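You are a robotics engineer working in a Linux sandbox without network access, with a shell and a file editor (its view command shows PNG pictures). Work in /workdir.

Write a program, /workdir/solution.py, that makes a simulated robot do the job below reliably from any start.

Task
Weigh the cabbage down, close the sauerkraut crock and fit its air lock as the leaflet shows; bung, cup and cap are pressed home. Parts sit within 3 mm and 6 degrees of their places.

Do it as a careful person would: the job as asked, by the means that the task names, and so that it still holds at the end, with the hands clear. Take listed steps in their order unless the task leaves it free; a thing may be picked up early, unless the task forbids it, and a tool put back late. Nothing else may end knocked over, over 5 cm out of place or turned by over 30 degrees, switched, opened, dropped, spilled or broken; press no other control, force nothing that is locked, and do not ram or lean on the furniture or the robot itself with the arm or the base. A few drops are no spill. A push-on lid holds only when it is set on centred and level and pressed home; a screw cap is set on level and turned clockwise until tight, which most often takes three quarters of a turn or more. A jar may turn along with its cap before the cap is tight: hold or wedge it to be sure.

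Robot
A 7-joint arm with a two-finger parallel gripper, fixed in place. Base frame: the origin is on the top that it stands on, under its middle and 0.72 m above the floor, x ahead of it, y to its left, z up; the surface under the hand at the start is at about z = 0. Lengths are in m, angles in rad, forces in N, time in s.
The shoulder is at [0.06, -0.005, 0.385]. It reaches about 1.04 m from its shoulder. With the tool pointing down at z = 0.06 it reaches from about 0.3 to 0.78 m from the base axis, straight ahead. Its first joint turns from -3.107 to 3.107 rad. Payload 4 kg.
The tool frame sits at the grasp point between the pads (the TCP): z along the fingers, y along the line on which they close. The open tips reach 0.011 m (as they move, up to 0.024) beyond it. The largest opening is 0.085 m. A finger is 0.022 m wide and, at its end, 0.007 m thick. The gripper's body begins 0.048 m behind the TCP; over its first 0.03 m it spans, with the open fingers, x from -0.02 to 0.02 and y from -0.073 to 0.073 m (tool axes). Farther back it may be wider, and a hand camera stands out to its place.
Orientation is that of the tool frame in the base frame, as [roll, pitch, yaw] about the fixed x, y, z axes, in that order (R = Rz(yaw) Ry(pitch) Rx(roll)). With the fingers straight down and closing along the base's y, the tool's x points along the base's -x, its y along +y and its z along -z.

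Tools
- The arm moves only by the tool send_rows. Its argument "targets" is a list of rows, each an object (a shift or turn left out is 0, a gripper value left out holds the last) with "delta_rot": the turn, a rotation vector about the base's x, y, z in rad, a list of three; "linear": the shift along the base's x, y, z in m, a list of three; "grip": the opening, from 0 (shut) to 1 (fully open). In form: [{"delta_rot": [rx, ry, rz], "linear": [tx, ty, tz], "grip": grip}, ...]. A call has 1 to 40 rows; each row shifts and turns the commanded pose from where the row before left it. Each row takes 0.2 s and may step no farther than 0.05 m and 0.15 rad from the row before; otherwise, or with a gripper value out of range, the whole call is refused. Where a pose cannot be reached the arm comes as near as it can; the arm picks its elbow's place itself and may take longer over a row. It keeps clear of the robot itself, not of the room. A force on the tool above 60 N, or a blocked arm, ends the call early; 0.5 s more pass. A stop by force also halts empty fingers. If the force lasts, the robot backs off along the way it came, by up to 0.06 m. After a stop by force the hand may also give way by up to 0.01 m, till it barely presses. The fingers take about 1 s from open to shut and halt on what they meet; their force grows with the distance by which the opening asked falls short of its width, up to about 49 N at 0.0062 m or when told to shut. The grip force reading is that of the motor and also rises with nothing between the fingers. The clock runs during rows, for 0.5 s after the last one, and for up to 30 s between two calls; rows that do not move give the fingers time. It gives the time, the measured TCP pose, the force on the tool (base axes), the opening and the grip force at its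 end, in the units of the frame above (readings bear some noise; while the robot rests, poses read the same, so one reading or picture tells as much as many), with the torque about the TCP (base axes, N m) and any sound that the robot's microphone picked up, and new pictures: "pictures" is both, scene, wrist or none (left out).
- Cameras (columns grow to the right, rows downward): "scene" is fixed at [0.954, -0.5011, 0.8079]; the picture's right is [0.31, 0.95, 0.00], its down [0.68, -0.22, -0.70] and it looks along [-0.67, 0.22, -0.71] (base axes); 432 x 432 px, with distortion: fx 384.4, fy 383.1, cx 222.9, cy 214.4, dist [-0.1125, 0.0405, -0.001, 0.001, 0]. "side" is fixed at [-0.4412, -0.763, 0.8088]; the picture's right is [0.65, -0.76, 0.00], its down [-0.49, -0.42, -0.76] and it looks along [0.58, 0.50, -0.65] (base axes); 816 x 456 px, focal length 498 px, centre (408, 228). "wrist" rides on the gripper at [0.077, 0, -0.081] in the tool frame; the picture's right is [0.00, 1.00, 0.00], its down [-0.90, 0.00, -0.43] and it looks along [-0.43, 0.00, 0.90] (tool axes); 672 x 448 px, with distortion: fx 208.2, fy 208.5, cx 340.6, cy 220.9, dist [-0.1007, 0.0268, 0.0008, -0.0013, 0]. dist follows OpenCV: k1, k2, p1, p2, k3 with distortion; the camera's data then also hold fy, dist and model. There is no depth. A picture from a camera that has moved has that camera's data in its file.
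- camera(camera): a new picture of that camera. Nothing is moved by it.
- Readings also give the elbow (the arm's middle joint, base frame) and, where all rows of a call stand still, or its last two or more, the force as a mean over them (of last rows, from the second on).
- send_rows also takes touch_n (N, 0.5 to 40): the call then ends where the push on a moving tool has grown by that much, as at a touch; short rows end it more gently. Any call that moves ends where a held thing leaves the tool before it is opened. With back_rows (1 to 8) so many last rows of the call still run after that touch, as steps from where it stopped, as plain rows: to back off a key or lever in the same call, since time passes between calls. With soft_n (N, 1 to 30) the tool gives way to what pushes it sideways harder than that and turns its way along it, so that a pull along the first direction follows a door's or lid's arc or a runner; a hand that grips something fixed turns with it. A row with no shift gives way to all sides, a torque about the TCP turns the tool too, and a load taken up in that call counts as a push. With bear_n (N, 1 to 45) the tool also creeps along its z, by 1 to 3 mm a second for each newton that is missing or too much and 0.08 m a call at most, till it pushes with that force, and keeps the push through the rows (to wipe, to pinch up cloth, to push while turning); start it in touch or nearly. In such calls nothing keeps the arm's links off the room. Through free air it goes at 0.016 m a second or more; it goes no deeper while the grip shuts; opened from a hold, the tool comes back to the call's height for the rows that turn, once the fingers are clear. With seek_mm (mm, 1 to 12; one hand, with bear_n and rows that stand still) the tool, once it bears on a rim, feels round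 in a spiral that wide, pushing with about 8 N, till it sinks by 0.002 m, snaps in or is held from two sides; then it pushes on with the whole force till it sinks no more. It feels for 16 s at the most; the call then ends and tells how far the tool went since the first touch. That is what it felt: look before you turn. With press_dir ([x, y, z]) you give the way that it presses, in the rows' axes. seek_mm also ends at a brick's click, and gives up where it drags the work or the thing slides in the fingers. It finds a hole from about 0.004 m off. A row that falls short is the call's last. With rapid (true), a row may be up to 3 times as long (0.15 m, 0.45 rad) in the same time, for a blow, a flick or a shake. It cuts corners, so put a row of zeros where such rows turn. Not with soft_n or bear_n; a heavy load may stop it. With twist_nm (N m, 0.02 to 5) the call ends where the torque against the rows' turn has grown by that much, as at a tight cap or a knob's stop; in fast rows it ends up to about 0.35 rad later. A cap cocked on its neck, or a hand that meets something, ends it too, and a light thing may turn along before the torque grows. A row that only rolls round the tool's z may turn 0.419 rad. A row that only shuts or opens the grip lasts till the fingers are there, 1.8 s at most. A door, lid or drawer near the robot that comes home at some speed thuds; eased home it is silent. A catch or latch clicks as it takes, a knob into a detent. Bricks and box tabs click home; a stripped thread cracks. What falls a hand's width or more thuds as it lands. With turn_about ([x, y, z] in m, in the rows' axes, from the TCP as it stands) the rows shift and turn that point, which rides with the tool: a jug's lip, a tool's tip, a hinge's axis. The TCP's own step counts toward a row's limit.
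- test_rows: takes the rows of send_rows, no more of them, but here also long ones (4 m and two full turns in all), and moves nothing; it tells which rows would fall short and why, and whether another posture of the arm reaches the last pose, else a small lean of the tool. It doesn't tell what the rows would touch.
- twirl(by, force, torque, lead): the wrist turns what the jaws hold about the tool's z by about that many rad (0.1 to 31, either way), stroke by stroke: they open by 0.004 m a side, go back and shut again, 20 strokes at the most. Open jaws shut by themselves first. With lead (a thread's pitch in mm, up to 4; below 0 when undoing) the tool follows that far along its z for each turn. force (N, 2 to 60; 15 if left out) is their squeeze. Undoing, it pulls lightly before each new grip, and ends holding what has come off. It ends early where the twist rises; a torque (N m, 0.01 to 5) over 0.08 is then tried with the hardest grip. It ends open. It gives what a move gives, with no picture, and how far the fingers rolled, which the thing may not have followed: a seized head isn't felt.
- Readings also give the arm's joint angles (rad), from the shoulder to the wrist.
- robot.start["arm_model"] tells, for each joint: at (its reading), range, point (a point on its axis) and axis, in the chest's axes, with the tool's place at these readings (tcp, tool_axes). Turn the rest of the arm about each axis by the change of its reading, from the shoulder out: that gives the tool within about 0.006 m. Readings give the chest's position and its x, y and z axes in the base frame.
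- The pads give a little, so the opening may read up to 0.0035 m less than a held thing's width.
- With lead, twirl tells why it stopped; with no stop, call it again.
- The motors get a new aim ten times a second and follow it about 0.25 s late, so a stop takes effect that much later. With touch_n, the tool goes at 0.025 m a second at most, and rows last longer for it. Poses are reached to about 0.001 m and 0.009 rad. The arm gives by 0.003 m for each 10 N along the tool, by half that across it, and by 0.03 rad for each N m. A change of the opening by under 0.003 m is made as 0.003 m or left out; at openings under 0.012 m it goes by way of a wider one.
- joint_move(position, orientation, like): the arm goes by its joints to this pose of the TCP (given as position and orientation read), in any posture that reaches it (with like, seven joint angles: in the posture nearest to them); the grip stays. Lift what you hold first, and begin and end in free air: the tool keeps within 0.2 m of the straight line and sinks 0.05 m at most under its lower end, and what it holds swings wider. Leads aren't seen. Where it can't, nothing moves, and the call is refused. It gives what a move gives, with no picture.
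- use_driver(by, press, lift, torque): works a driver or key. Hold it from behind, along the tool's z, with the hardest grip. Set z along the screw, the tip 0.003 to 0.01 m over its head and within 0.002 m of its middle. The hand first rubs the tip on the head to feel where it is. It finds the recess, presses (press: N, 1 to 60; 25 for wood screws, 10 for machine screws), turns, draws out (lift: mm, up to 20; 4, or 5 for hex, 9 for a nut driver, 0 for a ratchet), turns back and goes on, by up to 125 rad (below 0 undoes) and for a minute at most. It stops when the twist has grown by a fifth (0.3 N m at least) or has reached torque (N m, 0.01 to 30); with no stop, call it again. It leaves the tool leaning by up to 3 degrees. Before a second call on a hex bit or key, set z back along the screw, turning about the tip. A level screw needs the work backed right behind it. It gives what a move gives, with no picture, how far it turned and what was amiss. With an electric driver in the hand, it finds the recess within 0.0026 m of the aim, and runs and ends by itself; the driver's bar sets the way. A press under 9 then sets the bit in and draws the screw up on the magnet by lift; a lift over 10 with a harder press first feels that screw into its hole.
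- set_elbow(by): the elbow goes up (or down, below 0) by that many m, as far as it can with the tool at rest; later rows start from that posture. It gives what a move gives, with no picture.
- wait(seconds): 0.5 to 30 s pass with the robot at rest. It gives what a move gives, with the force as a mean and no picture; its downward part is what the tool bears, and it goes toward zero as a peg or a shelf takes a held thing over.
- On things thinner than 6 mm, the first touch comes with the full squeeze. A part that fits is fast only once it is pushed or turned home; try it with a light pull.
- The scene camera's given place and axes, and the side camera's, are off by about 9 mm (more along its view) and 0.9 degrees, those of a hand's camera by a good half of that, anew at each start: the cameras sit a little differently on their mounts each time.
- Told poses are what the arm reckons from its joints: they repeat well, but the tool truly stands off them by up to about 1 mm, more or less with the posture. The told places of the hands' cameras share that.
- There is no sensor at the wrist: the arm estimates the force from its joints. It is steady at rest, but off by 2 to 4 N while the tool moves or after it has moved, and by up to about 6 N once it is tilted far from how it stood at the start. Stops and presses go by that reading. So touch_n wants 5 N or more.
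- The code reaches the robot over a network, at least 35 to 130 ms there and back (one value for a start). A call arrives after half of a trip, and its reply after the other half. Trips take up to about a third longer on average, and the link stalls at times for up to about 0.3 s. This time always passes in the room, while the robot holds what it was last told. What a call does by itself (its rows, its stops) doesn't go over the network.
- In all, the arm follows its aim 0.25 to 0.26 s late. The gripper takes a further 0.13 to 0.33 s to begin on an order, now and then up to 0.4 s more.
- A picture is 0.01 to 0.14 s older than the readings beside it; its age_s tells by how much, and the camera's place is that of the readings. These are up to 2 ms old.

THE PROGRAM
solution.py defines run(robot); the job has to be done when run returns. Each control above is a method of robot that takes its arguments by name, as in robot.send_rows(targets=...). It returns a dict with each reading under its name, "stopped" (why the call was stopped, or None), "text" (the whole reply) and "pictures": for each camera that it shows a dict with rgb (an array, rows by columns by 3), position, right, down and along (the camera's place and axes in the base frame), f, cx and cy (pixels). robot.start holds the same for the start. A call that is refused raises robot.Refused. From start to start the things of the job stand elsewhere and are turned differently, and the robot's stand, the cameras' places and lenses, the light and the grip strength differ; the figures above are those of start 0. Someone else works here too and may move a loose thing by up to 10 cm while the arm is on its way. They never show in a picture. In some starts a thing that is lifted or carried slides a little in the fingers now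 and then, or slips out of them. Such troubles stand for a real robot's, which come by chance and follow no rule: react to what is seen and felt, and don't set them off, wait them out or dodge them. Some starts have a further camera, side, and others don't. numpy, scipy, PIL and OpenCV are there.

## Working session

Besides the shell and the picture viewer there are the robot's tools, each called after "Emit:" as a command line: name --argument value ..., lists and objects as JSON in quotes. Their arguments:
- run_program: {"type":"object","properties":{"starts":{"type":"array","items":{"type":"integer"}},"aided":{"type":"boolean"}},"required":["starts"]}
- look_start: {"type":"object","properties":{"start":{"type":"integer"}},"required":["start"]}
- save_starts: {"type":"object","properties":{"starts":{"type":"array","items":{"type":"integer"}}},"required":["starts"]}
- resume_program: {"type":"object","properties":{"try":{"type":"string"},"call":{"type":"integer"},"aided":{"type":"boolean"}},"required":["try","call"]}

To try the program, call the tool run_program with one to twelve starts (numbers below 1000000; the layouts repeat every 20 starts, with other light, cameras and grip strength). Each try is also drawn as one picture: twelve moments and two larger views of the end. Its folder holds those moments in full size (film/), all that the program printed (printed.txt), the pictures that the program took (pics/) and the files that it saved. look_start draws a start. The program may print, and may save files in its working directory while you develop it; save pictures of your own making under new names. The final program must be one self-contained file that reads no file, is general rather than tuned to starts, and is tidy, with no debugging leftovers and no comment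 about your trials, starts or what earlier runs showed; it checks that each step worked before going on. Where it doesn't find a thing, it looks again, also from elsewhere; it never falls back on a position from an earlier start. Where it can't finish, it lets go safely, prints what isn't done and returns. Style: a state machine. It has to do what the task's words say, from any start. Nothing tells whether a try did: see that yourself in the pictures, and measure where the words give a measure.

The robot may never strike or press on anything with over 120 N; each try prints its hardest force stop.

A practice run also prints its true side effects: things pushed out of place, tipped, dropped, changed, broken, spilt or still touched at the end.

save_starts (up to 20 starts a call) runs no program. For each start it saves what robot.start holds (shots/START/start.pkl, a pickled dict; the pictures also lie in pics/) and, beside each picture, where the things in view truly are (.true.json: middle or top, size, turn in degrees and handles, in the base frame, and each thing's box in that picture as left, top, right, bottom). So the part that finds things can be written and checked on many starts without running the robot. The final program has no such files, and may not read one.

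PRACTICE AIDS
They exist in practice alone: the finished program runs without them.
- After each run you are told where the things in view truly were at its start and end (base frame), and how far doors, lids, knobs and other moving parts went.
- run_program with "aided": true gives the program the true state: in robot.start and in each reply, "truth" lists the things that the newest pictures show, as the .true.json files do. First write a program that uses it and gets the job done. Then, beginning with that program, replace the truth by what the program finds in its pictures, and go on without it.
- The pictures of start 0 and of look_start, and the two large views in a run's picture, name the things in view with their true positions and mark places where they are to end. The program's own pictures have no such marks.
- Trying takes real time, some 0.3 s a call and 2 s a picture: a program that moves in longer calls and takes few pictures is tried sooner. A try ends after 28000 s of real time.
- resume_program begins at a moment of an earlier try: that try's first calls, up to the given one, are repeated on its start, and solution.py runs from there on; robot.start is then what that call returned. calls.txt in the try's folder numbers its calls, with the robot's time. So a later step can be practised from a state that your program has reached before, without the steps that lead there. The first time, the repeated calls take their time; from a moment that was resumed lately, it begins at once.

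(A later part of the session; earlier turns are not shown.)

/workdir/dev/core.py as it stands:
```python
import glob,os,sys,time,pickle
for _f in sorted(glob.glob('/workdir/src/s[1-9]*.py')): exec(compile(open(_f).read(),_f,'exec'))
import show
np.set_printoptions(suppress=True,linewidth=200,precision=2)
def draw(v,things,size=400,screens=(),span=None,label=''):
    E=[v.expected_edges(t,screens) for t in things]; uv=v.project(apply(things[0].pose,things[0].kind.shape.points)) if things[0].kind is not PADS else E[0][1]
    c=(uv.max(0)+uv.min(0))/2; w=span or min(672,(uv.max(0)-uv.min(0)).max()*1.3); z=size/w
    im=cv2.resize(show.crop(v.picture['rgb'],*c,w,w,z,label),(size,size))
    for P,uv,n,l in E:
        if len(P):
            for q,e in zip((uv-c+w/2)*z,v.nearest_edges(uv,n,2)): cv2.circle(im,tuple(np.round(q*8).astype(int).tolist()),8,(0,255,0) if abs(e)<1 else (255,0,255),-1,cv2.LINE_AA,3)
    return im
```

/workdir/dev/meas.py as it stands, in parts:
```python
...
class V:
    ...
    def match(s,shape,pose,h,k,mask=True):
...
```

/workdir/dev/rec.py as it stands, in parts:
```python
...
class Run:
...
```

```bash
cd /workdir && sed -n 1,30p runs/017_start223/log.txt | cut -c1-200; echo ...; sed -n 284,300p runs/017_start223/log.txt | cut -c1-240; echo ...; sed -n 322,350p runs/017_start223/log.txt | cut -c1-240; ls runs/017_start223 runs/017_start223/pics | head -80
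```

```text
== SURVEY pressing disc
  #1 t4 send17 [325.5  90.6 -52.3]  -> [ 549.7 -309.2  339.5] F[-0.8  0.7 -2.4] g85.2/0 q[-0.7  0.7 -0.3  1.1  0.2  1.4 -1.1]  
  #2 t5 send1 [0. 0. 0.] {'pictures': 'wrist'} -> [ 549.7 -309.3  340. ] F[-1.   0.6 -2. ] g85.2/0   
  #3 t8 send12 [-219.7   -0.7    0. ]  -> [ 329.5 -310.4  340.1] F[-0.6  2.1 -1.5] g85.2/0 q[-1.1  0.3 -0.3  1.7  0.1  1.1 -0.8]  
  #4 t9 send1 [0. 0. 0.] {'pictures': 'wrist'} -> [ 329.7 -310.4  340. ] F[-0.5  2.  -1.6] g85.2/0   
  #5 t12 send12 [-229.7    0.4    0. ]  -> [ 100.3 -310.5  340.2] F[ 1.6  1.1 -0.3] g85.2/0 q[-1.5  0.1 -0.1  2.   0.   1.1 -0.1]  
  #6 t13 send1 [0. 0. 0.] {'pictures': 'wrist'} -> [ 100.1 -310.5  340.2] F[ 1.6  1.2 -0.3] g85.2/0   
  #7 t16 send12 [-230.1    0.5   -0.2]  -> [-130.9 -309.3  340.3] F[-1.6 -0.4 -4.6] g85.2/0 q[-2.   0.2  0.2  1.9 -0.   1.1  0.6]  
  #8 t17 send1 [0. 0. 0.] {'pictures': 'wrist'} -> [-130.8 -309.3  340.4] F[-1.8 -0.5 -4.6] g85.2/0   
  #9 t24 send17 [ 288.    92.3 -105.4]  -> [ 158.  -217.2  235. ] F[ 0.9 -0.9 -1.7] g85.2/0 q[-0.8  0.1  0.4  2.4 -0.1  0.6 -2. ]  
  #10 t24 send1 [0. 0. 0.] {'pictures': 'wrist'} -> [ 158.1 -217.1  234.9] F[ 0.6 -0.9 -1.8] g85.2/0   
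  #11 t29 send21 [-0.9  0.1  0.1]  -> [ 156.9 -217.   234.7] F[-1.5 -2.7 -2.1] g85.2/0   
  #12 t30 send1 [0. 0. 0.] {'pictures': 'wrist'} -> [ 156.9 -217.   234.7] F[-1.4 -2.9 -2. ] g85.2/0   
  #13 t35 send21 [ 0.3 -0.   0.3]  -> [ 157.1 -217.1  234.6] F[ 0.6 -0.3 -1.5] g85.2/0   
  #14 t36 send1 [0. 0. 0.] {'pictures': 'wrist'} -> [ 157.1 -217.1  234.7] F[ 0.7 -0.2 -1.5] g85.2/0   
 mount [ 5.  -5.8  5.7] [-2.8 -4.  -8.9]
 survey crock [ 157.8 -216.7   89.5] T0.0 y-179.7 s0.81 e4779
 survey board [ 155.5 -289.6    6. ] T0.0 y-0.4 s0.75 e2354
 survey disc [  10.5 -395.8   36.7] T0.0 y-0.0 s0.83 e710
 survey weight [ 194.2 -429.6   30.7] T0.0 y-75.9 s0.80 e743
 survey weight [-162.6 -444.7   31.8] T0.0 y9.9 s0.80 e655
 survey gasket [ 375.2 -221.5   17.9] T0.0 y0.0 s0.82 e1078
 survey lid [-187.6 -259.    38.7] T0.0 y-0.0 s0.71 e680
 survey bung [ 340.3 -404.5   25.6] T3.1 y-0.0 s0.72 e186
 survey bell [ 412.9 -359.5   30.6] T0.9 y0.0 s0.79 e151
 survey cap [ 527.3 -333.7   21.5] T3.4 y0.0 s0.87 e246
 -> LOCATE cpu 20.6
== LOCATE pressing disc
  #15 t57 send13 [-146.6 -178.7 -132.4]  -> [   9.6 -396.3  102.9] F[ 0.   0.3 -0.8] g85.2/0 q[-1.6  0.7  0.1  2.  -0.1  0.4  1.7]  
  #16 t58 send1 [0. 0. 0.] {'pictures': 'wrist'} -> [  10.  -396.1  102.9] F[ 0.   0.  -0.1] g85.2/0   
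...
  #184 t391 send1 [0.  0.  1.9]  -> [ 158.2 -216.5  247. ] F[-2.6  0.2  5.3] g0.0/38   
  #185 t392 send1 [ 0.   0.  20.1]  -> [ 158.  -216.6  267.1] F[ 0.8 -1.7 -1.6] g0.0/35   
  #186 t394 send3 [0. 0. 0.] {'grip': 85.0} -> [ 158.2 -216.1  266.4] F[ 1.1 -2.4 -1.3] g85.2/0   
 -> INSPECT cpu 0.0
== INSPECT bung
  #187 t398 send13 [-0.6  0.3 -2.8]  -> [ 157.7 -216.1  263.9] F[-0.5  0.5 -0.7] g85.2/0   
  #188 t398 send1 [0. 0. 0.] {'pictures': 'wrist'} -> [ 157.7 -216.1  263.9] F[-0.6  0.4 -0.9] g85.2/0   
  #189 t403 send21 [-0.1  0.3 -0.3]  -> [ 156.9 -216.4  263.5] F[ 1.   0.2 -1.6] g85.2/0   
  #190 t404 send1 [0. 0. 0.] {'pictures': 'wrist'} -> [ 156.9 -216.4  263.5] F[ 1.1  0.  -1.5] g85.2/0   
 inspected bung [ 157.9 -216.1  210. ] T0.0 y179.4 s0.00 e0 
  base crock [ 157.8 -215.9   89.5] T0.0 y179.4 s0.81 e4779 | lid [ 157.9 -216.1  187. ] T0.0 y179.6 s0.00 e0
 -> LOCATE cpu 0.6
== LOCATE air lock cup
  #191 t408 send15 [  33.1 -254.6 -180.6]  -> [ 190.4 -470.6   82.8] F[ 1.9  1.6 -0.3] g85.2/0 q[-1.1  0.9  0.4  1.7 -0.5  0.6 -0.6]  
  #192 t409 send1 [0. 0. 0.] {'pictures': 'wrist'} -> [ 190.2 -470.3   83. ] F[1.4 1.4 0.1] g85.2/0   
  #193 t414 send21 [-0.2 -0.7 -0.1]  -> [ 190.2 -469.8   83.5] F[ 0.6 -0.5 -1.4] g85.2/0   
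  #194 t415 send1 [0. 0. 0.] {'pictures': 'wrist'} -> [ 190.2 -469.9   83.6] F[ 0.4 -0.5 -1.2] g85.2/0   
...
  #207 t458 send1 [0. 0. 0.] {'pictures': 'wrist'} -> [ 259.4 -279.2  270. ] F[-1.8 -1.4  0.1] g85.2/0   
  #208 t461 send10 [160.6  -0.8   0. ]  -> [ 420.8 -280.3  270.5] F[ 0.9 -1.  -0.1] g85.2/0 q[-0.9  0.5 -0.3  1.7  0.2  1.  -0.7]  
  #209 t462 send1 [0. 0. 0.] {'pictures': 'wrist'} -> [ 420.7 -280.4  270.7] F[ 0.8 -1.1  0.1] g85.2/0   
  #210 t464 send10 [179.3   0.4  -0.7]  -> [ 599.7 -279.8  269.3] F[-0.5 -2.7 -2.8] g85.2/0 q[-0.6  0.8 -0.3  1.1  0.2  1.3 -0.9]  
  #211 t465 send1 [0. 0. 0.] {'pictures': 'wrist'} -> [ 599.6 -279.7  269.3] F[-0.3 -2.5 -2.8] g85.2/0   
 mount [ 5.  -5.8  5.7] [-2.8 -4.  -8.9]
 survey crock [ 157.8 -215.9   89.5] T0.0 y179.4 s0.81 e4779
 survey board [ 155.5 -289.6    6. ] T0.0 y-0.4 s0.75 e2354
 survey bell [ 412.3 -359.5   30.2] T1.8 y0.0 s0.74 e168
 survey cap [ 527.  -333.6   21. ] T2.7 y0.0 s0.84 e331
 -> LOCATE cpu 6.4
== LOCATE air lock cup
  #212 t475 send14 [-133.6 -170.3 -186.4]  -> [ 466.5 -450.    83.7] F[ 0.9 -0.8  0.2] g85.2/0 q[-0.9  1.1 -0.1  1.2  0.1  0.9 -1.1]  
  #213 t476 send1 [0. 0. 0.] {'pictures': 'wrist'} -> [ 466.3 -449.8   83.7] F[ 0.5 -0.8 -0.4] g85.2/0   
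  #214 t480 send21 [-0.3 -0.2 -0.8]  -> [ 466.  -449.7   83.6] F[ 0.3  0.1 -0.4] g85.2/0   
  #215 t481 send1 [0. 0. 0.] {'pictures': 'wrist'} -> [ 465.8 -449.7   83.8] F[ 0.4  0.  -0.5] g85.2/0   
 located cup [ 475.7 -433.3   29.8] T86.4 y-29.9 s0.68 e540
 -> GRASP cpu 3.9
== GRASP air lock cup
  #216 t487 send3 [0. 0. 0.] {'grip': 48.0} -> [ 465.8 -449.7   83.8] F[ 0.4  0.1 -0.6] g48.0/0   
  #217 t492 send23 [ 7.7 12.8 10.1]  -> [ 474.1 -436.3   94.3] F[-0.6 -1.5 -1.1] g48.0/0   
  #218 t496 send12 [ -0.6  -0.6 -52.7] {'touch_n': 8} -> [ 472.3 -437.5   41.2] F[ 0.6  0.1 -1.9] g48.0/0 q[-0.9  1.1 -0.1  1.2  0.   0.8 -1.3]  
  #219 t496 send1 [0.8 0.4 0.3]  -> [ 472.4 -437.5   41.1] F[ 0.5 -0.2 -1.6] g48.0/0   
  #220 t497 send1 [0.8 0.4 0.3]  -> [ 473.8 -436.9   41.1] F[-0.5 -2.3 -0.3] g48.0/0   
  #221 t498 send1 [0. 0. 0.] {'pictures': 'wrist'} -> [ 473.9 -436.9   41.5] F[-0.7 -1.4 -0.5] g48.0/0   
  #222 t500 send3 [0. 0. 0.] {'grip': 28.0} -> [ 474.  -436.9   41.6] F[-0.8 -1.6 -0.3] g33.5/28   
 plan cost 0.90 final True hold 80 lean at goal 80
 -> CARRY cpu 0.3
== CARRY air lock cup
runs/017_start223:
calls.txt
film
film.png
log.txt
pics
printed.txt
rec.pkl
solution.py

runs/017_start223/pics:
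000_scene.json
000_scene.png
000_side.json
000_side.png
000_wrist.json
000_wrist.png
002_wrist.json
002_wrist.png
005_wrist.json
005_wrist.png
007_wrist.json
007_wrist.png
010_wrist.json
010_wrist.png
013_wrist.json
013_wrist.png
016_wrist.json
016_wrist.png
019_wrist.json
019_wrist.png
022_wrist.json
022_wrist.png
025_wrist.json
025_wrist.png
034_wrist.json
034_wrist.png
039_wrist.json
039_wrist.png
050_wrist.json
050_wrist.png
053_wrist.json
053_wrist.png
055_wrist.json
055_wrist.png
058_wrist.json
058_wrist.png
065_wrist.json
065_wrist.png
071_wrist.json
071_wrist.png
081_wrist.json
081_wrist.png
084_wrist.json
084_wrist.png
087_wrist.json
087_wrist.png
089_wrist.json
089_wrist.png
099_wrist.json
099_wrist.png
104_wrist.json
104_wrist.png
114_wrist.json
114_wrist.png
116_wrist.json
116_wrist.png
119_wrist.json
119_wrist.png
121_wrist.json
121_wrist.png
132_wrist.json
132_wrist.png
136_wrist.json
136_wrist.png
144_wrist.json
144_wrist.png
146_wrist.json
146_wrist.png
149_wrist.json
```

```bash
cd /workdir && cat src/s3_vision.py
```

```text
# --------------------------------------------------------------------------
# Vision: the shapes' edges are fitted to the edges in the wrist camera's pictures
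# --------------------------------------------------------------------------

# How far a fit may move a thing: shifts along x, y, z and turns about them.
FIXED = np.full(6, 1e-7)
LEVEL = np.array([0.02, 0.02, 0.02, 1e-7, 1e-7, 0.3])
ON_FLOOR = np.array([0.02, 0.02, 1e-7, 1e-7, 1e-7, 0.3])
FREE = np.array([0.02, 0.02, 0.02, 0.3, 0.3, 0.3])
IN_FINGERS = np.array([3 * MM, 0.3 * MM, 3 * MM, 0.3 * DEG, 5 * DEG, 0.3 * DEG])    # in tool axes
ALONG_FINGERS = IN_FINGERS * (0.02, 1, 1, 1, 0.2, 1)
SAGGING = IN_FINGERS * (1, 3, 1, 15, 1, 1)


class Mount:
    """How the wrist camera truly sits, relative to its told pose."""

    def __init__(self):
        self.error = np.eye(4)


def sample(image, pixels, method=cv2.INTER_LINEAR):
    return cv2.remap(image, np.clip(pixels, -9, 9999).astype(np.float32), None, method)


class View:
    """One picture of the wrist camera."""

    def __init__(self, picture, tool, gap, mount):
        self.picture, self.tool, self.gap, self.mount = picture, tool, gap, mount
        axes = np.column_stack([picture["right"], picture["down"], picture["along"]])
        self.told = pose_at(picture["position"], Rotation.from_matrix(axes).as_matrix())
        rgb = cv2.GaussianBlur(np.asarray(picture["rgb"], np.float32), (0, 0), 0.7)
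        logs = np.log(rgb + 10)
        self.colour = np.dstack([logs.mean(2), logs[..., 0] - logs[..., 1], logs[..., 1] - logs[..., 2]])
        lab = cv2.cvtColor(rgb / 255, cv2.COLOR_RGB2Lab)
        self.slopes = gx, gy = cv2.Scharr(lab, -1, 1, 0) / 32, cv2.Scharr(lab, -1, 0, 1) / 32
        xx, yy, xy = (gx * gx).sum(2), (gy * gy).sum(2), (gx * gy).sum(2)
        self.faintest = max(0.9, 1.7 * float(np.sqrt(np.median(xx + yy))))
        self.grain = np.dstack([xx - yy, 2 * xy]) / (xx + yy + 2 * self.faintest ** 2)[..., None]
        self.blurred = {}
        hand = np.zeros(rgb.shape[:2], np.uint8)
        for block in finger_blocks(gap):
            cv2.fillConvexPoly(hand, cv2.convexHull(self.project(apply(tool, block)).astype(np.int32)), 1)
        hand[np.flatnonzero(hand[:, round(picture["cx"])]).max():] = 1
        self.open = 1 - cv2.dilate(hand, np.ones((5, 5), np.uint8))

    @property
    def camera(self):
        return self.told @ self.mount.error

    @property
    def eye(self):
        return self.camera[:3, 3]

    def project(self, points):
        picture = self.picture
        local = apply(inverse(self.camera).astype(points.dtype), points)
        depth = np.maximum(local[..., 2], 0.005)
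        x, y = local[..., 0] / depth, local[..., 1] / depth
        k1, k2, p1, p2, k3 = map(float, picture.get("dist", np.zeros(5)))
        r2 = x * x + y * y
        gain = 1 + r2 * (k1 + r2 * (k2 + r2 * k3)) + 2 * (p1 * y + p2 * x)
        return np.stack([picture["f"] * (x * gain + p2 * r2) + picture["cx"],
                         picture.get("fy", picture["f"]) * (y * gain + p1 * r2) + picture["cy"]], axis=-1)

    def shows(self, points, screens=()):
        """Which points lie in the picture and behind neither the hand nor the screening things."""
        seen = sample(self.open, self.project(points)[None], cv2.INTER_NEAREST)[0] > 0
        for screen in screens:
            seen[seen] = ~screen.hides(points[seen], self.eye)
        return seen

    def expected_edges(self, thing, screens):
        """A thing's visible edge points, with their pixels, picture normals and pixel lengths."""
        shape = thing.kind.shape
        pose = self.tool @ thing.pose if thing.kind is PADS else thing.pose
        points, tangents = shape.edges(apply(inverse(pose), self.eye))
        points, tangents = apply(pose, points), tangents @ pose[:3, :3].T
        if thing.kind is not PADS and len(points):
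            seen = self.shows(points, screens)
            points, tangents = points[seen], tangents[seen]
        pixels = self.project(points)
        along = self.project(points + tangents * shape.step / 2) - self.project(points - tangents * shape.step / 2)
        return points, pixels, unit(along)[:, ::-1] * (1, -1), np.linalg.norm(along, axis=1)

    def nearest_edges(self, pixels, normals, reach):
        """The distance along each normal to the likeliest edge; infinite where there is none."""
        offsets = around(reach + 0.5, 0.5)
        places = pixels[:, None] + normals[:, None] * offsets[:, None]
        gx, gy = (sample(slope, places, cv2.INTER_CUBIC) for slope in self.slopes)
        nx, ny = normals.T[..., None, None]
        across = np.linalg.norm(gx * nx + gy * ny, axis=-1)
        along = np.linalg.norm(gx * ny - gy * nx, axis=-1)[:, 1:-1]
        before, here, after = across[:, :-2], across[:, 1:-1], across[:, 2:]
        peaks = (here > before) & (here >= after) & (here > self.faintest) & (here > 1.6 * along)
        merit = peaks * here / (here + 5) * np.exp(-(1.3 * offsets[1:-1] / reach) ** 2)
        exact = offsets[1:-1] + 0.25 * (before - after) / np.minimum(before - 2 * here + after, -1e-6)
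        return np.where(peaks.any(1), exact[np.arange(len(pixels)), merit.argmax(1)], np.inf)

    def agreement(self, thing, shifts, step, screens):
        """For each shift of a thing, how well the picture's edges run along its own."""
        points, _, normals, lengths = self.expected_edges(thing, screens)
        if not len(points):
            return np.zeros(len(shifts))
        blur = max(1, round(0.4 * step * np.median(lengths) / thing.kind.shape.step))
        if blur not in self.blurred:
            self.blurred[blur] = (cv2.GaussianBlur(self.grain, (0, 0), 0.8 * blur)
                                  - 0.6 * cv2.GaussianBlur(self.grain, (0, 0), 3 + 2 * blur))
        grain = sample(self.blurred[blur], self.project((points + shifts[:, None]).astype(np.float32)))
        nx, ny = normals.T
        wanted = np.column_stack([nx * nx - ny * ny, 2 * nx * ny]) * lengths[:, None]
        return grain.reshape(len(shifts), -1) @ wanted.ravel() / np.sqrt(lengths.sum())

    def constraints(self, thing, reach, screens):
        """Weighted equations 'pull . (shift of point) = miss' for the thing's edge points."""
        points, pixels, normals, _ = self.expected_edges(thing, screens)
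        misses = self.nearest_edges(pixels, normals, reach) if len(points) else np.zeros(0)
        found = np.isfinite(misses)
        points, pixels, normals, misses = points[found], pixels[found], normals[found], misses[found]
        pulls = ((self.project(points + 1e-5 * np.eye(3)[:, None]) - pixels) * normals).sum(-1).T / 1e-5
        weights = 1 / np.sqrt(1 + (4 * misses / reach) ** 2) / reach
        return points, pulls * weights[:, None], misses * weights


def scan(thing, views, shifts, step, screens=()):
    """The best of the shifts for a thing, as (score, shifted thing)."""
    scores = sum(view.agreement(thing, shifts, step, screens) for view in views)
    return scores.max(), Thing(thing.kind, shifted(thing.pose, shifts[scores.argmax()]))


def best_of(scored, count):
    return [thing for _, thing in sorted(scored, key=lambda pair: -pair[0])[:count]]


def evidence_for(thing):
    return thing.evidence


def adjust(things, freedoms, views, reaches, screens=(), axes=np.eye(3), mount_freedom=FIXED):
    """Moves the things, and the camera on its mount, until their edges match the pictures."""
    scales = np.concatenate([*freedoms, mount_freedom])
    moved = np.zeros(len(scales))
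    for reach in reaches:
        normal, right = np.eye(len(scales)), -moved
        for (index, thing), view in itertools.product(enumerate(things), views):
            others = [screen for screen in screens if screen is not thing]
            points, pulls, misses = view.constraints(thing, reach, others)
            rows = np.zeros((len(points), len(things) + 1, 2, 3))
            rows[:, index] = np.stack([pulls, np.cross(points - thing.middle, pulls)], axis=1) @ axes
            rows[:, -1] = -np.stack([pulls, np.cross(points - view.eye, pulls)], axis=1) @ view.camera[:3, :3]
            rows = rows.reshape(len(points), len(scales)) * scales
            normal, right = normal + rows.T @ rows, right + rows.T @ misses
        step = np.linalg.solve(normal, right)
        moved = moved + step
        *steps, (shift, spin) = (step * scales).reshape(-1, 2, 3)
        views[0].mount.error = views[0].mount.error @ pose_at(shift, turn(spin))
        for thing, (shift, spin) in zip(things, steps):
            thing.pose = shifted(turned(thing.pose, axes @ spin, thing.middle), axes @ shift)


def rate(thing, views, screens=()):
    """Notes in the thing how well the pictures bear it out."""
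    seen = expected = 0.0
    for view in views:
        _, pixels, normals, lengths = view.expected_edges(thing, screens)
        if len(pixels):
            apart = pixels[:, None] - pixels
            across = np.abs((apart * normals[:, None]).sum(-1))
            along = np.abs((apart[..., ::-1] * (1, -1) * normals[:, None]).sum(-1))
            lengths = lengths / ((across < 1.5) & (along <= lengths[:, None] / 2)).sum(1)
            seen += lengths @ np.exp(-(view.nearest_edges(pixels, normals, 2) / 1.1) ** 4)
            expected += lengths.sum()
    thing.support = seen / (expected + 20)
    thing.evidence = seen - 0.5 * (expected - seen)
    return thing


def fit(thing, views, freedom, screens=(), reaches=(5, 4, 3, 2, 2), axes=np.eye(3)):
    fitted = Thing(thing.kind, thing.pose)
    adjust([fitted], [freedom], views, reaches, screens, axes)
    return rate(fitted, views, screens)


def track(thing, views, freedom, screens):
    """The thing fitted afresh, where it was or a little to one side."""
    step = 1.5 * MM
    shifts = grid(around(15 * MM, step), around(15 * MM, step), [0]).reshape(-1, 3)
    guesses = thing, scan(thing, views, shifts, step, screens)[1]
    return max((fit(guess, views, freedom, screens, (3, 3, 2, 2)) for guess in guesses), key=evidence_for)


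def levelled(thing):
    """The thing set exactly upright, or exactly upside down if that is nearer."""
    axis = thing.pose[:3, 2]
    sine = np.cross(axis, Z * np.sign(axis[2]))
    return Thing(thing.kind, turned(thing.pose, unit(sine) * np.arcsin(np.linalg.norm(sine)), thing.middle))


def has_its_colour(thing, views, screens=()):
    looks = thing.kind.looks
    centre = thing.middle + (looks.level * MM - thing.kind.shape.middle[2]) * thing.pose[:3, 2]
    ring = np.array([heading(angle) for angle in np.arange(0, 360, 15) * DEG]) * looks.inner * MM
    ring = centre + (ring if thing.kind.lying else ring @ thing.pose[:3, :3].T)
    votes = []
    for view in views:
        points = ring[view.shows(ring, screens)]
        if len(points) > 4:
            colour = np.median(sample(view.colour, view.project(points)[None])[0], axis=0)
            votes.append(looks.admits(colour))
    return sum(votes) >= max(1, len(votes) / 2)


def spots(kind, views, low, high, floor, count):
    """Places between two corners where a patch of the kind's size and colour stands out."""
    looks, cell = kind.looks, 3 * MM
    rim = round(looks.outer * MM / cell) + 1
    xs, ys = (np.arange(low[i] - rim * cell, high[i] + rim * cell, cell) for i in (0, 1))
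    places = grid(xs, ys, [floor + looks.level * MM])[:, :, 0]
    inside = places[rim:-rim, rim:-rim]

    def ring(image, radius):
        steps = [rim + np.round(heading(angle)[:2] * radius * MM / cell).astype(int)
                 for angle in np.arange(0, 360, 22.5) * DEG]
        return np.array([image[i:i + inside.shape[0], j:j + inside.shape[1]] for i, j in steps])

    total, weights = 0.0, 0.05
    for view in views:
        pixels = view.project(places)
        colour = cv2.GaussianBlur(sample(view.colour, pixels), (0, 0), 0.8)
        shade = colour @ np.float32(looks.contrast)
        contrast = np.tanh((ring(shade, looks.inner) - ring(shade, looks.outer)) / 0.25)
        shown = sample(view.open, pixels, cv2.INTER_NEAREST)
        shown = ring(shown, looks.inner) * ring(shown, looks.outer) * unit(view.eye - inside)[..., 2] ** 4
        total = total + shown * np.where(ring(looks.admits(colour), looks.inner), contrast, 0)
        weights = weights + shown
    contrasts = total / weights
    score = cv2.GaussianBlur(contrasts.mean(0) - 0.5 * contrasts.std(0), (0, 0), 1)
    peaks = (score == ndimage.maximum_filter(score, 13)) & (score > 0.03)
    return inside[peaks][np.argsort(-score[peaks])[:count]] * (1, 1, 0) + floor * Z


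def attitudes(kind, askew):
    """The orientations from which the search for a thing sets out."""
    spins = [np.eye(3)] if kind.round else [turn(Z * angle * DEG) for angle in range(0, 360, 10)]
    if kind.lying:
        tilts = [(0, 0), (180, 0), *itertools.product(kind.lying, range(0, 360, 15)),
                 *itertools.product([30, 150], range(0, 360, 45))]
    else:
        tilts = [(0, 0), *itertools.product([10, 22] if askew else [], range(0, 360, 45))]
    return [turn(heading(towards * DEG) * angle * DEG) @ spin for angle, towards in tilts for spin in spins]


def standing_at(kind, spot, axes):
    """The pose of a thing that rests on a spot in the given orientation."""
    lowest = (kind.shape.points @ axes[2]).min()
    return pose_at(spot - (axes @ kind.shape.middle) * (1, 1, 0) - lowest * Z, axes)


def recognise(kind, spot, views, screens, askew):
    """The pose near a spot in which a thing of the kind explains the pictures best."""
    views = sorted(views, key=lambda view: -unit(view.eye - spot)[2])[:3]
    step, span = (3 * MM, 12 * MM) if kind.lying else (4 * MM, 28 * MM)
    heights = around(12 * MM, 6 * MM) - 3 * MM if kind.lying or askew else [0]
    shifts = grid(around(span, step), around(span, step), heights).reshape(-1, 3)
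    guesses = [scan(Thing(kind, standing_at(kind, spot, axes)), views[:2], shifts, step, screens)
               for axes in attitudes(kind, askew)]
    on_side = [(score, thing) for score, thing in guesses if abs(thing.pose[2, 2]) < 0.5]
    on_end = [(score, thing) for score, thing in guesses if abs(thing.pose[2, 2]) >= 0.5]
    freedom = FREE if kind.lying or askew else LEVEL
    best = max((fit(guess, views, freedom, screens) for guess in best_of(on_side, 4) + best_of(on_end, 4)),
               key=evidence_for)
    return both_ways(best, views, screens)[0] if kind.lying else best


def both_ways(thing, views, screens):
    """The thing fitted as it is and turned end for end, the likelier first."""
    other_way = Thing(thing.kind, turned(thing.pose, thing.pose[:3, 0] * np.pi, thing.middle))
    return sorted((fit(guess, views, FREE, screens) for guess in (thing, other_way)), key=evidence_for)[::-1]


def identify(kind, spot, views, screens, askew=False):
    """The thing of this kind at a spot, or None if the pictures show something else there."""
    def plausible(thing):
        return thing.support > thing.kind.looks.support and has_its_colour(thing, views, screens)

    thing = recognise(kind, spot, views, screens, askew)
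    if not plausible(thing):
        return None
    for other in LOOK_ALIKES if kind in LOOK_ALIKES else ():
        if other is not kind:
            rival = recognise(other, spot, views, screens, False)
            if rival.evidence > thing.evidence and plausible(rival):
                return None
    return thing


def detect(kind, views, low, high, screens=(), count=1, tries=6):
    """Up to count things of a kind on the board or table between two corners, the likeliest first."""
    found = []
    for spot in spots(kind, views, low, high, BOARD_TOP, tries):
        thing = identify(kind, spot, views, screens)
        if thing:
            found = distinct(found + [thing])
            if len(found) >= count and found[count - 1].support > kind.looks.support + 0.2:
                break
    return found[:count]


def distinct(things):
    kept = []
    for thing in sorted(things, key=lambda thing: -thing.support):
        if all(np.linalg.norm(thing.middle - other.middle) > 0.04 for other in kept):
            kept.append(thing)
    return kept


def find_in_fingers(expected, width, view):
    """A held part as the picture shows it; its pose is the expected one unless it has clearly slid or turned."""
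    kind, axes, step = expected.kind, view.tool[:3, :3], 1.5 * MM
    squash = view.tool @ np.diag([1, min(1, (view.gap + 1.5 * MM) / width), 1, 1]) @ inverse(view.tool)
    squashed = squash @ expected.pose
    shifts = grid(around(12 * MM, step), [0], around(18 * MM, step)).reshape(-1, 3) @ axes.T
    pinch = apply(squashed, np.array(kind.handling.pinch) * MM)
    guesses = [scan(Thing(kind, turned(squashed, axes[:, 1] * angle, pinch)), [view], shifts, step)
               for angle in around(40 * DEG, 4 * DEG)]
    freedom = SAGGING if kind is GASKET else IN_FINGERS
    _, slid = scan(Thing(kind, squashed), [view], around(18 * MM, step)[:, None] * axes[:, 2], step)
    seen = fit(slid, [view], ALONG_FINGERS, (), (3, 2, 2), axes)
    for guess in Thing(kind, squashed), *best_of(guesses, 3):
        other = fit(guess, [view], freedom, (), (4, 3, 2, 2), axes)
        if other.support > seen.support + 0.07 and other.evidence > seen.evidence:
            seen = other
    moves = apply(seen.pose, kind.shape.points) - apply(squashed, kind.shape.points)
    visible_move = np.linalg.norm(np.cross(moves, unit(expected.middle - view.eye)), axis=1).mean()
    seen.pose = inverse(squash) @ seen.pose if visible_move > 1.5 * MM else expected.pose
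    return seen


def find_board(views, crock):
    """The board under the crock; all along its edge it is lighter and less red than the table."""
    shape, step = BOARD.shape, 5 * MM
    on_top = shape.points[:, 2] == BOARD_TOP
    inward = np.cross(Z, shape.tangents[on_top])
    sides = shape.points[on_top] + step * np.array([inward, -inward])
    places = level(crock.middle) + grid(around(0.2, step), around(0.13, step), [0]).reshape(-1, 1, 3)
    shades = [view.colour @ np.float32((0.5, -2, 0)) for view in views]
    guesses = []
    for axes in (turn(Z * angle) for angle in around(7 * DEG, DEG)):
        inner, outer = (places + (sides @ axes.T)[:, None]).astype(np.float32)
        scores = 0
        for view, shade in zip(views, shades):
            inside, outside = view.project(inner), view.project(outer)
            contrast = np.tanh((sample(shade, inside) - sample(shade, outside)) / 0.2)
            scores = scores + (contrast * sample(view.open, outside, cv2.INTER_NEAREST)).sum(1)
        guesses.append((scores.max(), Thing(BOARD, pose_at(places[scores.argmax(), 0], axes))))
    return max((fit(guess, views, ON_FLOOR, [crock]) for guess in best_of(guesses, 2)), key=evidence_for)


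def calibrate_on_pads(views):
    """Finds the camera's place on the hand from where the open finger pads appear."""
    mount, step = views[0].mount, 1.5 * MM
    shifts = grid(*[around(15 * MM, step)] * 3).reshape(-1, 3)
    pads = Thing(PADS, np.eye(4))
    scores = sum(view.agreement(pads, shifts @ view.camera[:3, :3].T, step, ()) for view in views[-4:])
    along_fingers = views[0].tool[:3, 2] @ views[0].camera[:3, :3]
    start, fits = mount.error @ pose_at(-shifts[scores.argmax()]), []
    for depth in around(3 * MM, step):
        mount.error = start @ pose_at(depth * along_fingers)
        adjust([pads], [FIXED], views, (3, 2, 2, 2), mount_freedom=FREE * (1, 1, 1, 0, 0, 0.03))
        fits.append((rate(pads, views).evidence, mount.error))
    mount.error = best_of(fits, 1)[0]


def aim_on_things(things, views, screens):
    """Turns the camera about the pads until a thing, fitted in each picture alone, comes out at one place."""
    rows, misses = [], []
    for (index, thing), view in itertools.product(enumerate(things), views):
        alone = track(thing, [view], ON_FLOOR, [screen for screen in screens if screen is not thing])
        sight = alone.middle - view.eye
        across = np.cross(np.eye(3), sight) / (sight @ sight) * (alone.support > thing.kind.looks.support)
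        row = np.zeros((3, len(things) + 1, 3))
        row[:, index], row[:, -1] = np.eye(3), np.cross(alone.middle - view.tool[:3, 3], view.camera[:3, :3].T).T
        rows.append(across @ row.reshape(3, -1))
        misses.append(across @ (alone.middle - thing.middle))
    rows, misses = np.vstack(rows), np.concatenate(misses)
    solved = least_squares(lambda moves: np.append(rows @ moves - misses, 0.05 * moves), np.zeros(rows.shape[1]),
                           loss="soft_l1", f_scale=0.1 * DEG)
    *shifts, spin = solved.x.reshape(-1, 3)
    view = views[0]
    view.mount.error = inverse(view.told) @ turned(view.camera, view.camera[:3, :3] @ spin, view.tool[:3, 3])
    for thing, shift in zip(things, shifts):
        thing.pose = shifted(thing.pose, shift)


def calibrate_on_things(things, views, screens):
    """Refines the camera's place and aim, and the things' poses, over views from several sides."""
    for _ in range(2):
        calibrate_on_pads(views)
        aim_on_things(things, views, screens)
        adjust([Thing(PADS, np.eye(4)), *things], [FIXED] + [LEVEL] * len(things), views, (3, 3, 2, 2, 2),
               screens, mount_freedom=np.repeat([5 * MM, 1 * DEG], 3))
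```

```bash
cd /workdir && cat dev/elb.py; cat dev/rec.py | head -60; cat dev/wrap.py | head -120
```

```text
from rec import *
import collections
M=collections.defaultdict(list); B=[]
for d in sorted(sum((glob.glob('/workdir/runs/'+a) for a in sys.argv[1:]),[])):
    if not os.path.exists(d+'/rec.pkl'): continue
    R=Run(os.path.basename(d)); sec={}; cur=''
    for l in open(d+'/log.txt'):
        if l.startswith('=='): cur=l[3:].strip()
        m=re.match(r'  #(\d+)',l)
        if m: sec[int(m[1])]=cur
    best={}
    for n,(nm,kw,r) in enumerate(R.calls):
        if isinstance(r,dict) and 'joint angles' in r and n in sec:
            q=r['joint angles']
            if q[1]<best.get(sec[n],(9,))[0]: best[sec[n]]=(q[1],R.name,n,sec[n],r['elbow'],q[3])
    for k,v in best.items(): M[k].append(v[0]); B.append(v)
for r in sorted(B)[:25]:
    if '104' not in r[1]: print(*r)
print({k:(min(v),round(float(np.median(v)),2)) for k,v in M.items() if min(v)<0.1})
from core import *
import re
class Run:
    def __init__(s,name):
        s.dir=glob.glob(f'/workdir/runs/{name}')[0]; s.name=name; s.calls=[]
        with open(s.dir+'/rec.pkl','rb') as f:
            while True:
                try: s.calls.append(pickle.load(f))
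                except EOFError: break
        s.mount=Mount(); s.secs=[]
        for l in open(s.dir+'/log.txt'):
            if l.startswith(' mount'):
                v=np.array(re.findall(r'-?\d+\.?\d*(?:e[-+]\d+)?',l),float)*1e-3; s.mount.error=pose_at(v[:3],turn(v[3:]))
            if l.startswith('=='): s.secs.append((l[3:].strip(),[]))
            if "'pictures'" in l: s.secs[-1][1].append(int(l.split()[0][1:]))
    def reading(s,n):
        r=dict(s.calls[n][2]); r['pictures']={k:dict(p,rgb=cv2.imdecode(p['rgb'],1)) for k,p in r['pictures'].items()}; return r
    def view(s,n):
        r=s.reading(n); v=View(r['pictures']['wrist'],pose_at(r['position'],Rotation.from_euler('xyz',r['orientation']).as_matrix()),r['finger_gap'],s.mount); v.truth=r.get('truth',[]); v.n=n; return v
    def views(s,pat): return [[s.view(n) for n in ns] for name,ns in s.secs if re.search(pat,name) and ns]
KINDS={k.name.split()[-1]:k for k in (CROCK,BOARD,*LEAFLET_ORDER)}
def true(kind,views,near=None):
    T=[t for v in views for t in v.truth if t['name'].split()[-1]==kind.name.split()[-1]]
    if not T: return None
    t=T[-1] if near is None else min(T,key=lambda t:np.linalg.norm(t['centre']-np.array(near)))
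    R=turn(Z*t['yaw']*DEG)@turn(X*t['tilt']*DEG); c=np.array(t['centre'],float)
    if kind is BOARD: c[2]=0.006
    return Thing(kind,pose_at(c-R@kind.shape.middle,R))
def err(th,views):
    if th is None: return 'None'
    t=true(th.kind,views,th.middle)
    b=f"s{th.support:.2f} e{th.evidence:.0f} T{tilt(th.pose)/DEG:.0f}"
    if not t: return f'{th.middle*1e3} '+b
    return f"{((th.middle-t.middle)*1e3).round(1)} {b}/{tilt(t.pose)/DEG:.0f}"+('' if th.kind.round else f" y{bearing(th.pose[:3,0])/DEG:.1f}/{bearing(t.pose[:3,0])/DEG:.0f}")
def plain(v,th,size=300,span=None,label=''):
    uv=v.project(apply(th.pose,th.kind.shape.points)); c=(uv.max(0)+uv.min(0))/2; w=span or min(672,(uv.max(0)-uv.min(0)).max()*1.5)
    return cv2.resize(show.crop(v.picture['rgb'],*c,w,w,size/w,label or str(v.n)),(size,size))


# ======== development wrapper: records replies and logs against the truth
import pickle as _pk, time as _tm, traceback as _tb, zlib as _zl
np.set_printoptions(suppress=True, linewidth=220, precision=1)
class _Rec:
    def __init__(s, robot):
        s.r = robot; s.start = robot.start; s.Refused = robot.Refused; s.n = 0; s.truth = robot.start.get('truth', [])
        s.f = open('rec.pkl', 'wb'); s.log = open('log.txt', 'w'); s.dump('start', {}, robot.start)
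    def dump(s, name, kw, r):
        if isinstance(r, dict):
            r = dict(r); r['pictures'] = {k: dict(p, rgb=cv2.imencode('.png', np.asarray(p['rgb']))[1]) for k, p in r['pictures'].items() if k == 'wrist'}
        _pk.dump((name, kw, r), s.f); s.f.flush()
    def P(s, *a): print(*a, file=s.log, flush=True)
    def __getattr__(s, name):
        def call(**kw):
            s.n += 1
            try: r = getattr(s.r, name)(**kw)
            except s.Refused as e:
                s.dump(name, kw, str(e)); s.P(f'  #{s.n} {name} REFUSED {e}'); raise
            s.dump(name, kw, r)
            if r['pictures']: s.truth = r.get('truth', [])
            T = kw.get('targets', []); d = sum((np.array(t.get('linear', [0, 0, 0.])) for t in T), np.zeros(3))
            o = {k: v for k, v in kw.items() if k not in ('targets', 'position', 'orientation', 'like', 'press_dir')}
            if T and 'grip' in T[0]: o['grip'] = round(T[0]['grip'] * 85, 1)
            x = {k[:50]: str(v)[:80] for k, v in r.items() if k not in s.start and k not in ('mean force', 'truth', 'taken') and 'joints allow' not in k and 'so far' not in k}
            if 'position' in r:
                s.P(f"  #{s.n} t{r['time']:.0f} {name[:4]}{len(T)} {d*1e3} {o or ''} -> {np.array(r['position'])*1e3} F{np.array(r['wrist_force'])} g{r['finger_gap']*1e3:.1f}/{r['finger_force']:.0f}",
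                    f"q{np.array(r['joint angles'])}" if np.abs(d).max() > 0.05 or name[0] == 'j' else '', (r['stopped'] or '')[11:90].replace('the force on the tool changed by as much as was asked; the commanded', 'TOUCH'), x or '')
            return r
        return call
def _err(th, truth):
    T = [t for t in truth if t['name'].split()[-1] == th.kind.name.split()[-1]]
    b = f"{th.kind.name.split()[-1]} {th.middle*1e3} T{tilt(th.pose)/DEG:.1f} y{bearing(th.pose[:3,0])/DEG:.1f} s{th.support:.2f} e{th.evidence:.0f}"
    if not T: return b
    t = min(T, key=lambda t: np.linalg.norm(t['centre'] - th.middle))
    return b + f" ERR {(th.middle-t['centre'])*1e3} T{t['tilt']} y{t['yaw']}"
def run(robot):
    R = _Rec(robot); job = Job(R); step = job.step; G = globals()
    def logged(state):
        t = _tm.process_time(); R.P(f'== {state.name} {LEAFLET_ORDER[min(8,len(job.fitted))].name}')
        nxt = step(state)
        if state is State.SURVEY and job.board:
            R.P(' mount', job.arm.mount.error[:3, 3] * 1e3, turn_between(np.eye(4), job.arm.mount.error) * 1e3)
            for th in [job.crock, job.board] + job.loose: R.P(' survey', _err(th, [t for T in R.seen[-7:] for t in T]))
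        if state is State.LOCATE and nxt is State.GRASP: R.P(' located', _err(job.part, R.truth))
        if state is State.GRASP and job.transfer:
            T = job.transfer; R.P(f' plan cost {T.cost:.2f} final {T.final} hold {180-tilt(T.grasp)/DEG:.0f} lean at goal {180-tilt(T.goal@T.grasp)/DEG:.0f}')
        if state is State.INSPECT: R.P(' inspected', _err(job.part, R.truth), '\n  base', _err(job.crock, R.truth), '|', _err(job.fitted_part(LID), R.truth) if job.fitted_part(LID) else '')
        R.P(f' -> {nxt.name} cpu {_tm.process_time()-t:.1f}')
        return nxt
    job.step = logged; R.seen = []
    look = job.arm.look
    def look2():
        v = look(); v.n = R.n; v.truth = R.truth; R.seen.append(R.truth); return v
    job.arm.look = look2
    fif = G.setdefault('_fif', find_in_fingers)
    def fif2(expected, w, view):
        s = fif(expected, w, view); ax = view.tool[:3, :3]
        R.P(' inhand', _err(s, R.truth), '| moved', (s.middle - expected.middle) @ ax * 1e3, turn_between(expected.pose, s.pose) @ ax / DEG, '| plan', _err(expected, R.truth).split('ERR')[-1]); return s
    G['find_in_fingers'] = fif2
    import builtins
    G['print'] = lambda *a, **k: builtins.print(*a, **k) if k else (builtins.print(*a), builtins.print('!!', *a, file=R.log, flush=True))
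    G['JOB'] = job
    try: job.run()
    except Exception:
        R.P(_tb.format_exc()); raise
```

```bash
cd /workdir/dev && cat > elb2.py <<'E'
from rec import *
B=[]
for d in sorted(sum((glob.glob('/workdir/runs/'+a) for a in sys.argv[1:]),[])):
    if not os.path.exists(d+'/rec.pkl'): continue
    R=Run(os.path.basename(d)); sec={}; cur=''
    for l in open(d+'/log.txt'):
        if l.startswith('=='): cur=l[3:].strip()
        m=re.match(r'  #(\d+)',l)
        if m: sec[int(m[1])]=cur
    best={}
    for n,(nm,kw,r) in enumerate(R.calls):
        if isinstance(r,dict) and 'joint angles' in r and n in sec:
            e=r['elbow']
            if e[0]<best.get(sec[n],(9,))[0]: best[sec[n]]=(e[0],R.name,n,nm,sec[n],r['elbow'],np.round(r['joint angles'],1))
    B+=best.values()
for r in sorted(B,key=lambda r:r[0])[:30]: print(*r)
E
python3 elb2.py '016*' '017*'
```

```text
-0.348 017_start223 200 send_rows SURVEY air lock cup [-0.348, -0.0311, 0.484] [-3.   1.3 -2.   1.9  1.2  1.9 -0.2]
-0.256 016_start112 76 send_rows GRASP half weight [-0.256, -0.1919, 0.5871] [-2.6  1.1 -0.7  1.6  0.9  0.8  1.1]
-0.244 016_start112 79 send_rows CARRY half weight [-0.244, -0.168, 0.623] [-2.6  1.  -0.7  1.6  0.8  0.9  1.1]
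-0.2421 017_start118 233 joint_move CARRY air lock cup [-0.2421, -0.1371, 0.645] [-2.7  0.9 -1.2  2.   0.1  1.2  1.9]
-0.241 017_start116 234 send_rows INSERT air lock cup [-0.241, -0.2392, 0.5569] [-2.5  1.2 -0.6  1.9 -0.3  1.3  2.6]
-0.235 016_start109 216 send_rows INSERT air lock cup [-0.235, -0.245, 0.5579] [-2.4  1.2 -0.6  1.9 -0.3  1.4  2.6]
-0.2342 016_start113 224 send_rows INSERT air lock cup [-0.2342, -0.247, 0.5579] [-2.4  1.2 -0.6  1.9 -0.3  1.4  2.6]
-0.234 017_start220 221 send_rows INSERT air lock cup [-0.234, -0.246, 0.557] [-2.4  1.2 -0.6  1.9 -0.3  1.4  2.6]
-0.231 017_start118 239 send_rows INSERT air lock cup [-0.231, -0.25, 0.558] [-2.4  1.2 -0.6  1.9 -0.3  1.4  2.6]
-0.2292 017_start225 221 send_rows INSERT air lock cup [-0.2292, -0.2532, 0.5579] [-2.4  1.2 -0.6  1.9 -0.3  1.4  2.6]
-0.2291 017_start115 209 send_rows INSERT air lock cup [-0.2291, -0.252, 0.559] [-2.4  1.2 -0.6  1.8 -0.3  1.4  2.6]
-0.228 016_start111 229 send_rows INSERT air lock cup [-0.228, -0.2541, 0.557] [-2.4  1.2 -0.6  1.9 -0.3  1.4  2.6]
-0.226 017_start222 214 send_rows INSERT air lock cup [-0.226, -0.2561, 0.558] [-2.4  1.2 -0.6  1.9 -0.3  1.4  2.6]
-0.2258 016_start110 137 send_rows GRASP lid [-0.2258, -0.1599, 0.6488] [-2.6  0.9 -0.4  2.   0.6  0.6 -0.5]
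-0.225 017_start116 239 send_rows PRESS air lock cup [-0.225, -0.2108, 0.6111] [-2.5  1.  -0.6  1.9 -0.4  1.4  2.5]
-0.2249 017_start116 226 joint_move CARRY air lock cup [-0.2249, -0.213, 0.6091] [-2.5  1.  -0.6  1.9 -0.4  1.4  2.5]
-0.2211 016_start109 209 joint_move CARRY air lock cup [-0.2211, -0.2209, 0.6071] [-2.5  1.  -0.6  1.9 -0.4  1.4  2.5]
-0.2201 017_start117 120 send_rows GRASP lid [-0.2201, -0.1631, 0.654] [-2.6  0.9 -0.4  2.   0.6  0.5 -0.6]
-0.2192 017_start220 217 send_rows CARRY air lock cup [-0.2192, -0.2228, 0.6068] [-2.4  1.  -0.6  1.9 -0.3  1.5  2.5]
-0.2191 016_start113 230 send_rows PRESS air lock cup [-0.2191, -0.22, 0.6099] [-2.5  1.  -0.6  1.9 -0.3  1.5  2.5]
-0.2191 017_start220 229 send_rows PRESS air lock cup [-0.2191, -0.2211, 0.6091] [-2.5  1.  -0.6  1.9 -0.3  1.5  2.5]
-0.2189 016_start109 222 send_rows PRESS air lock cup [-0.2189, -0.2171, 0.613] [-2.5  1.  -0.6  1.9 -0.4  1.5  2.5]
-0.2189 016_start113 218 joint_move CARRY air lock cup [-0.2189, -0.225, 0.6049] [-2.4  1.  -0.6  1.9 -0.3  1.5  2.5]
-0.217 017_start225 212 send_rows CARRY air lock cup [-0.217, -0.2259, 0.6071] [-2.4  1.  -0.6  1.9 -0.4  1.4  2.5]
-0.2162 017_start115 198 joint_move CARRY air lock cup [-0.2162, -0.23, 0.6039] [-2.4  1.  -0.6  1.9 -0.4  1.5  2.5]
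-0.215 017_start115 212 send_rows PRESS air lock cup [-0.215, -0.225, 0.6112] [-2.4  1.  -0.6  1.9 -0.4  1.5  2.5]
-0.215 017_start225 227 send_rows PRESS air lock cup [-0.215, -0.2258, 0.6101] [-2.4  1.  -0.6  1.9 -0.4  1.4  2.5]
-0.2149 017_start118 246 send_rows PRESS air lock cup [-0.2149, -0.223, 0.613] [-2.4  1.  -0.6  1.9 -0.4  1.5  2.5]
-0.214 016_start111 238 send_rows PRESS air lock cup [-0.214, -0.2279, 0.609] [-2.4  1.  -0.6  1.9 -0.4  1.5  2.5]
-0.214 017_start119 133 send_rows GRASP lid [-0.214, -0.188, 0.643] [-2.5  0.9 -0.5  2.   0.8  0.6 -0.4]
```

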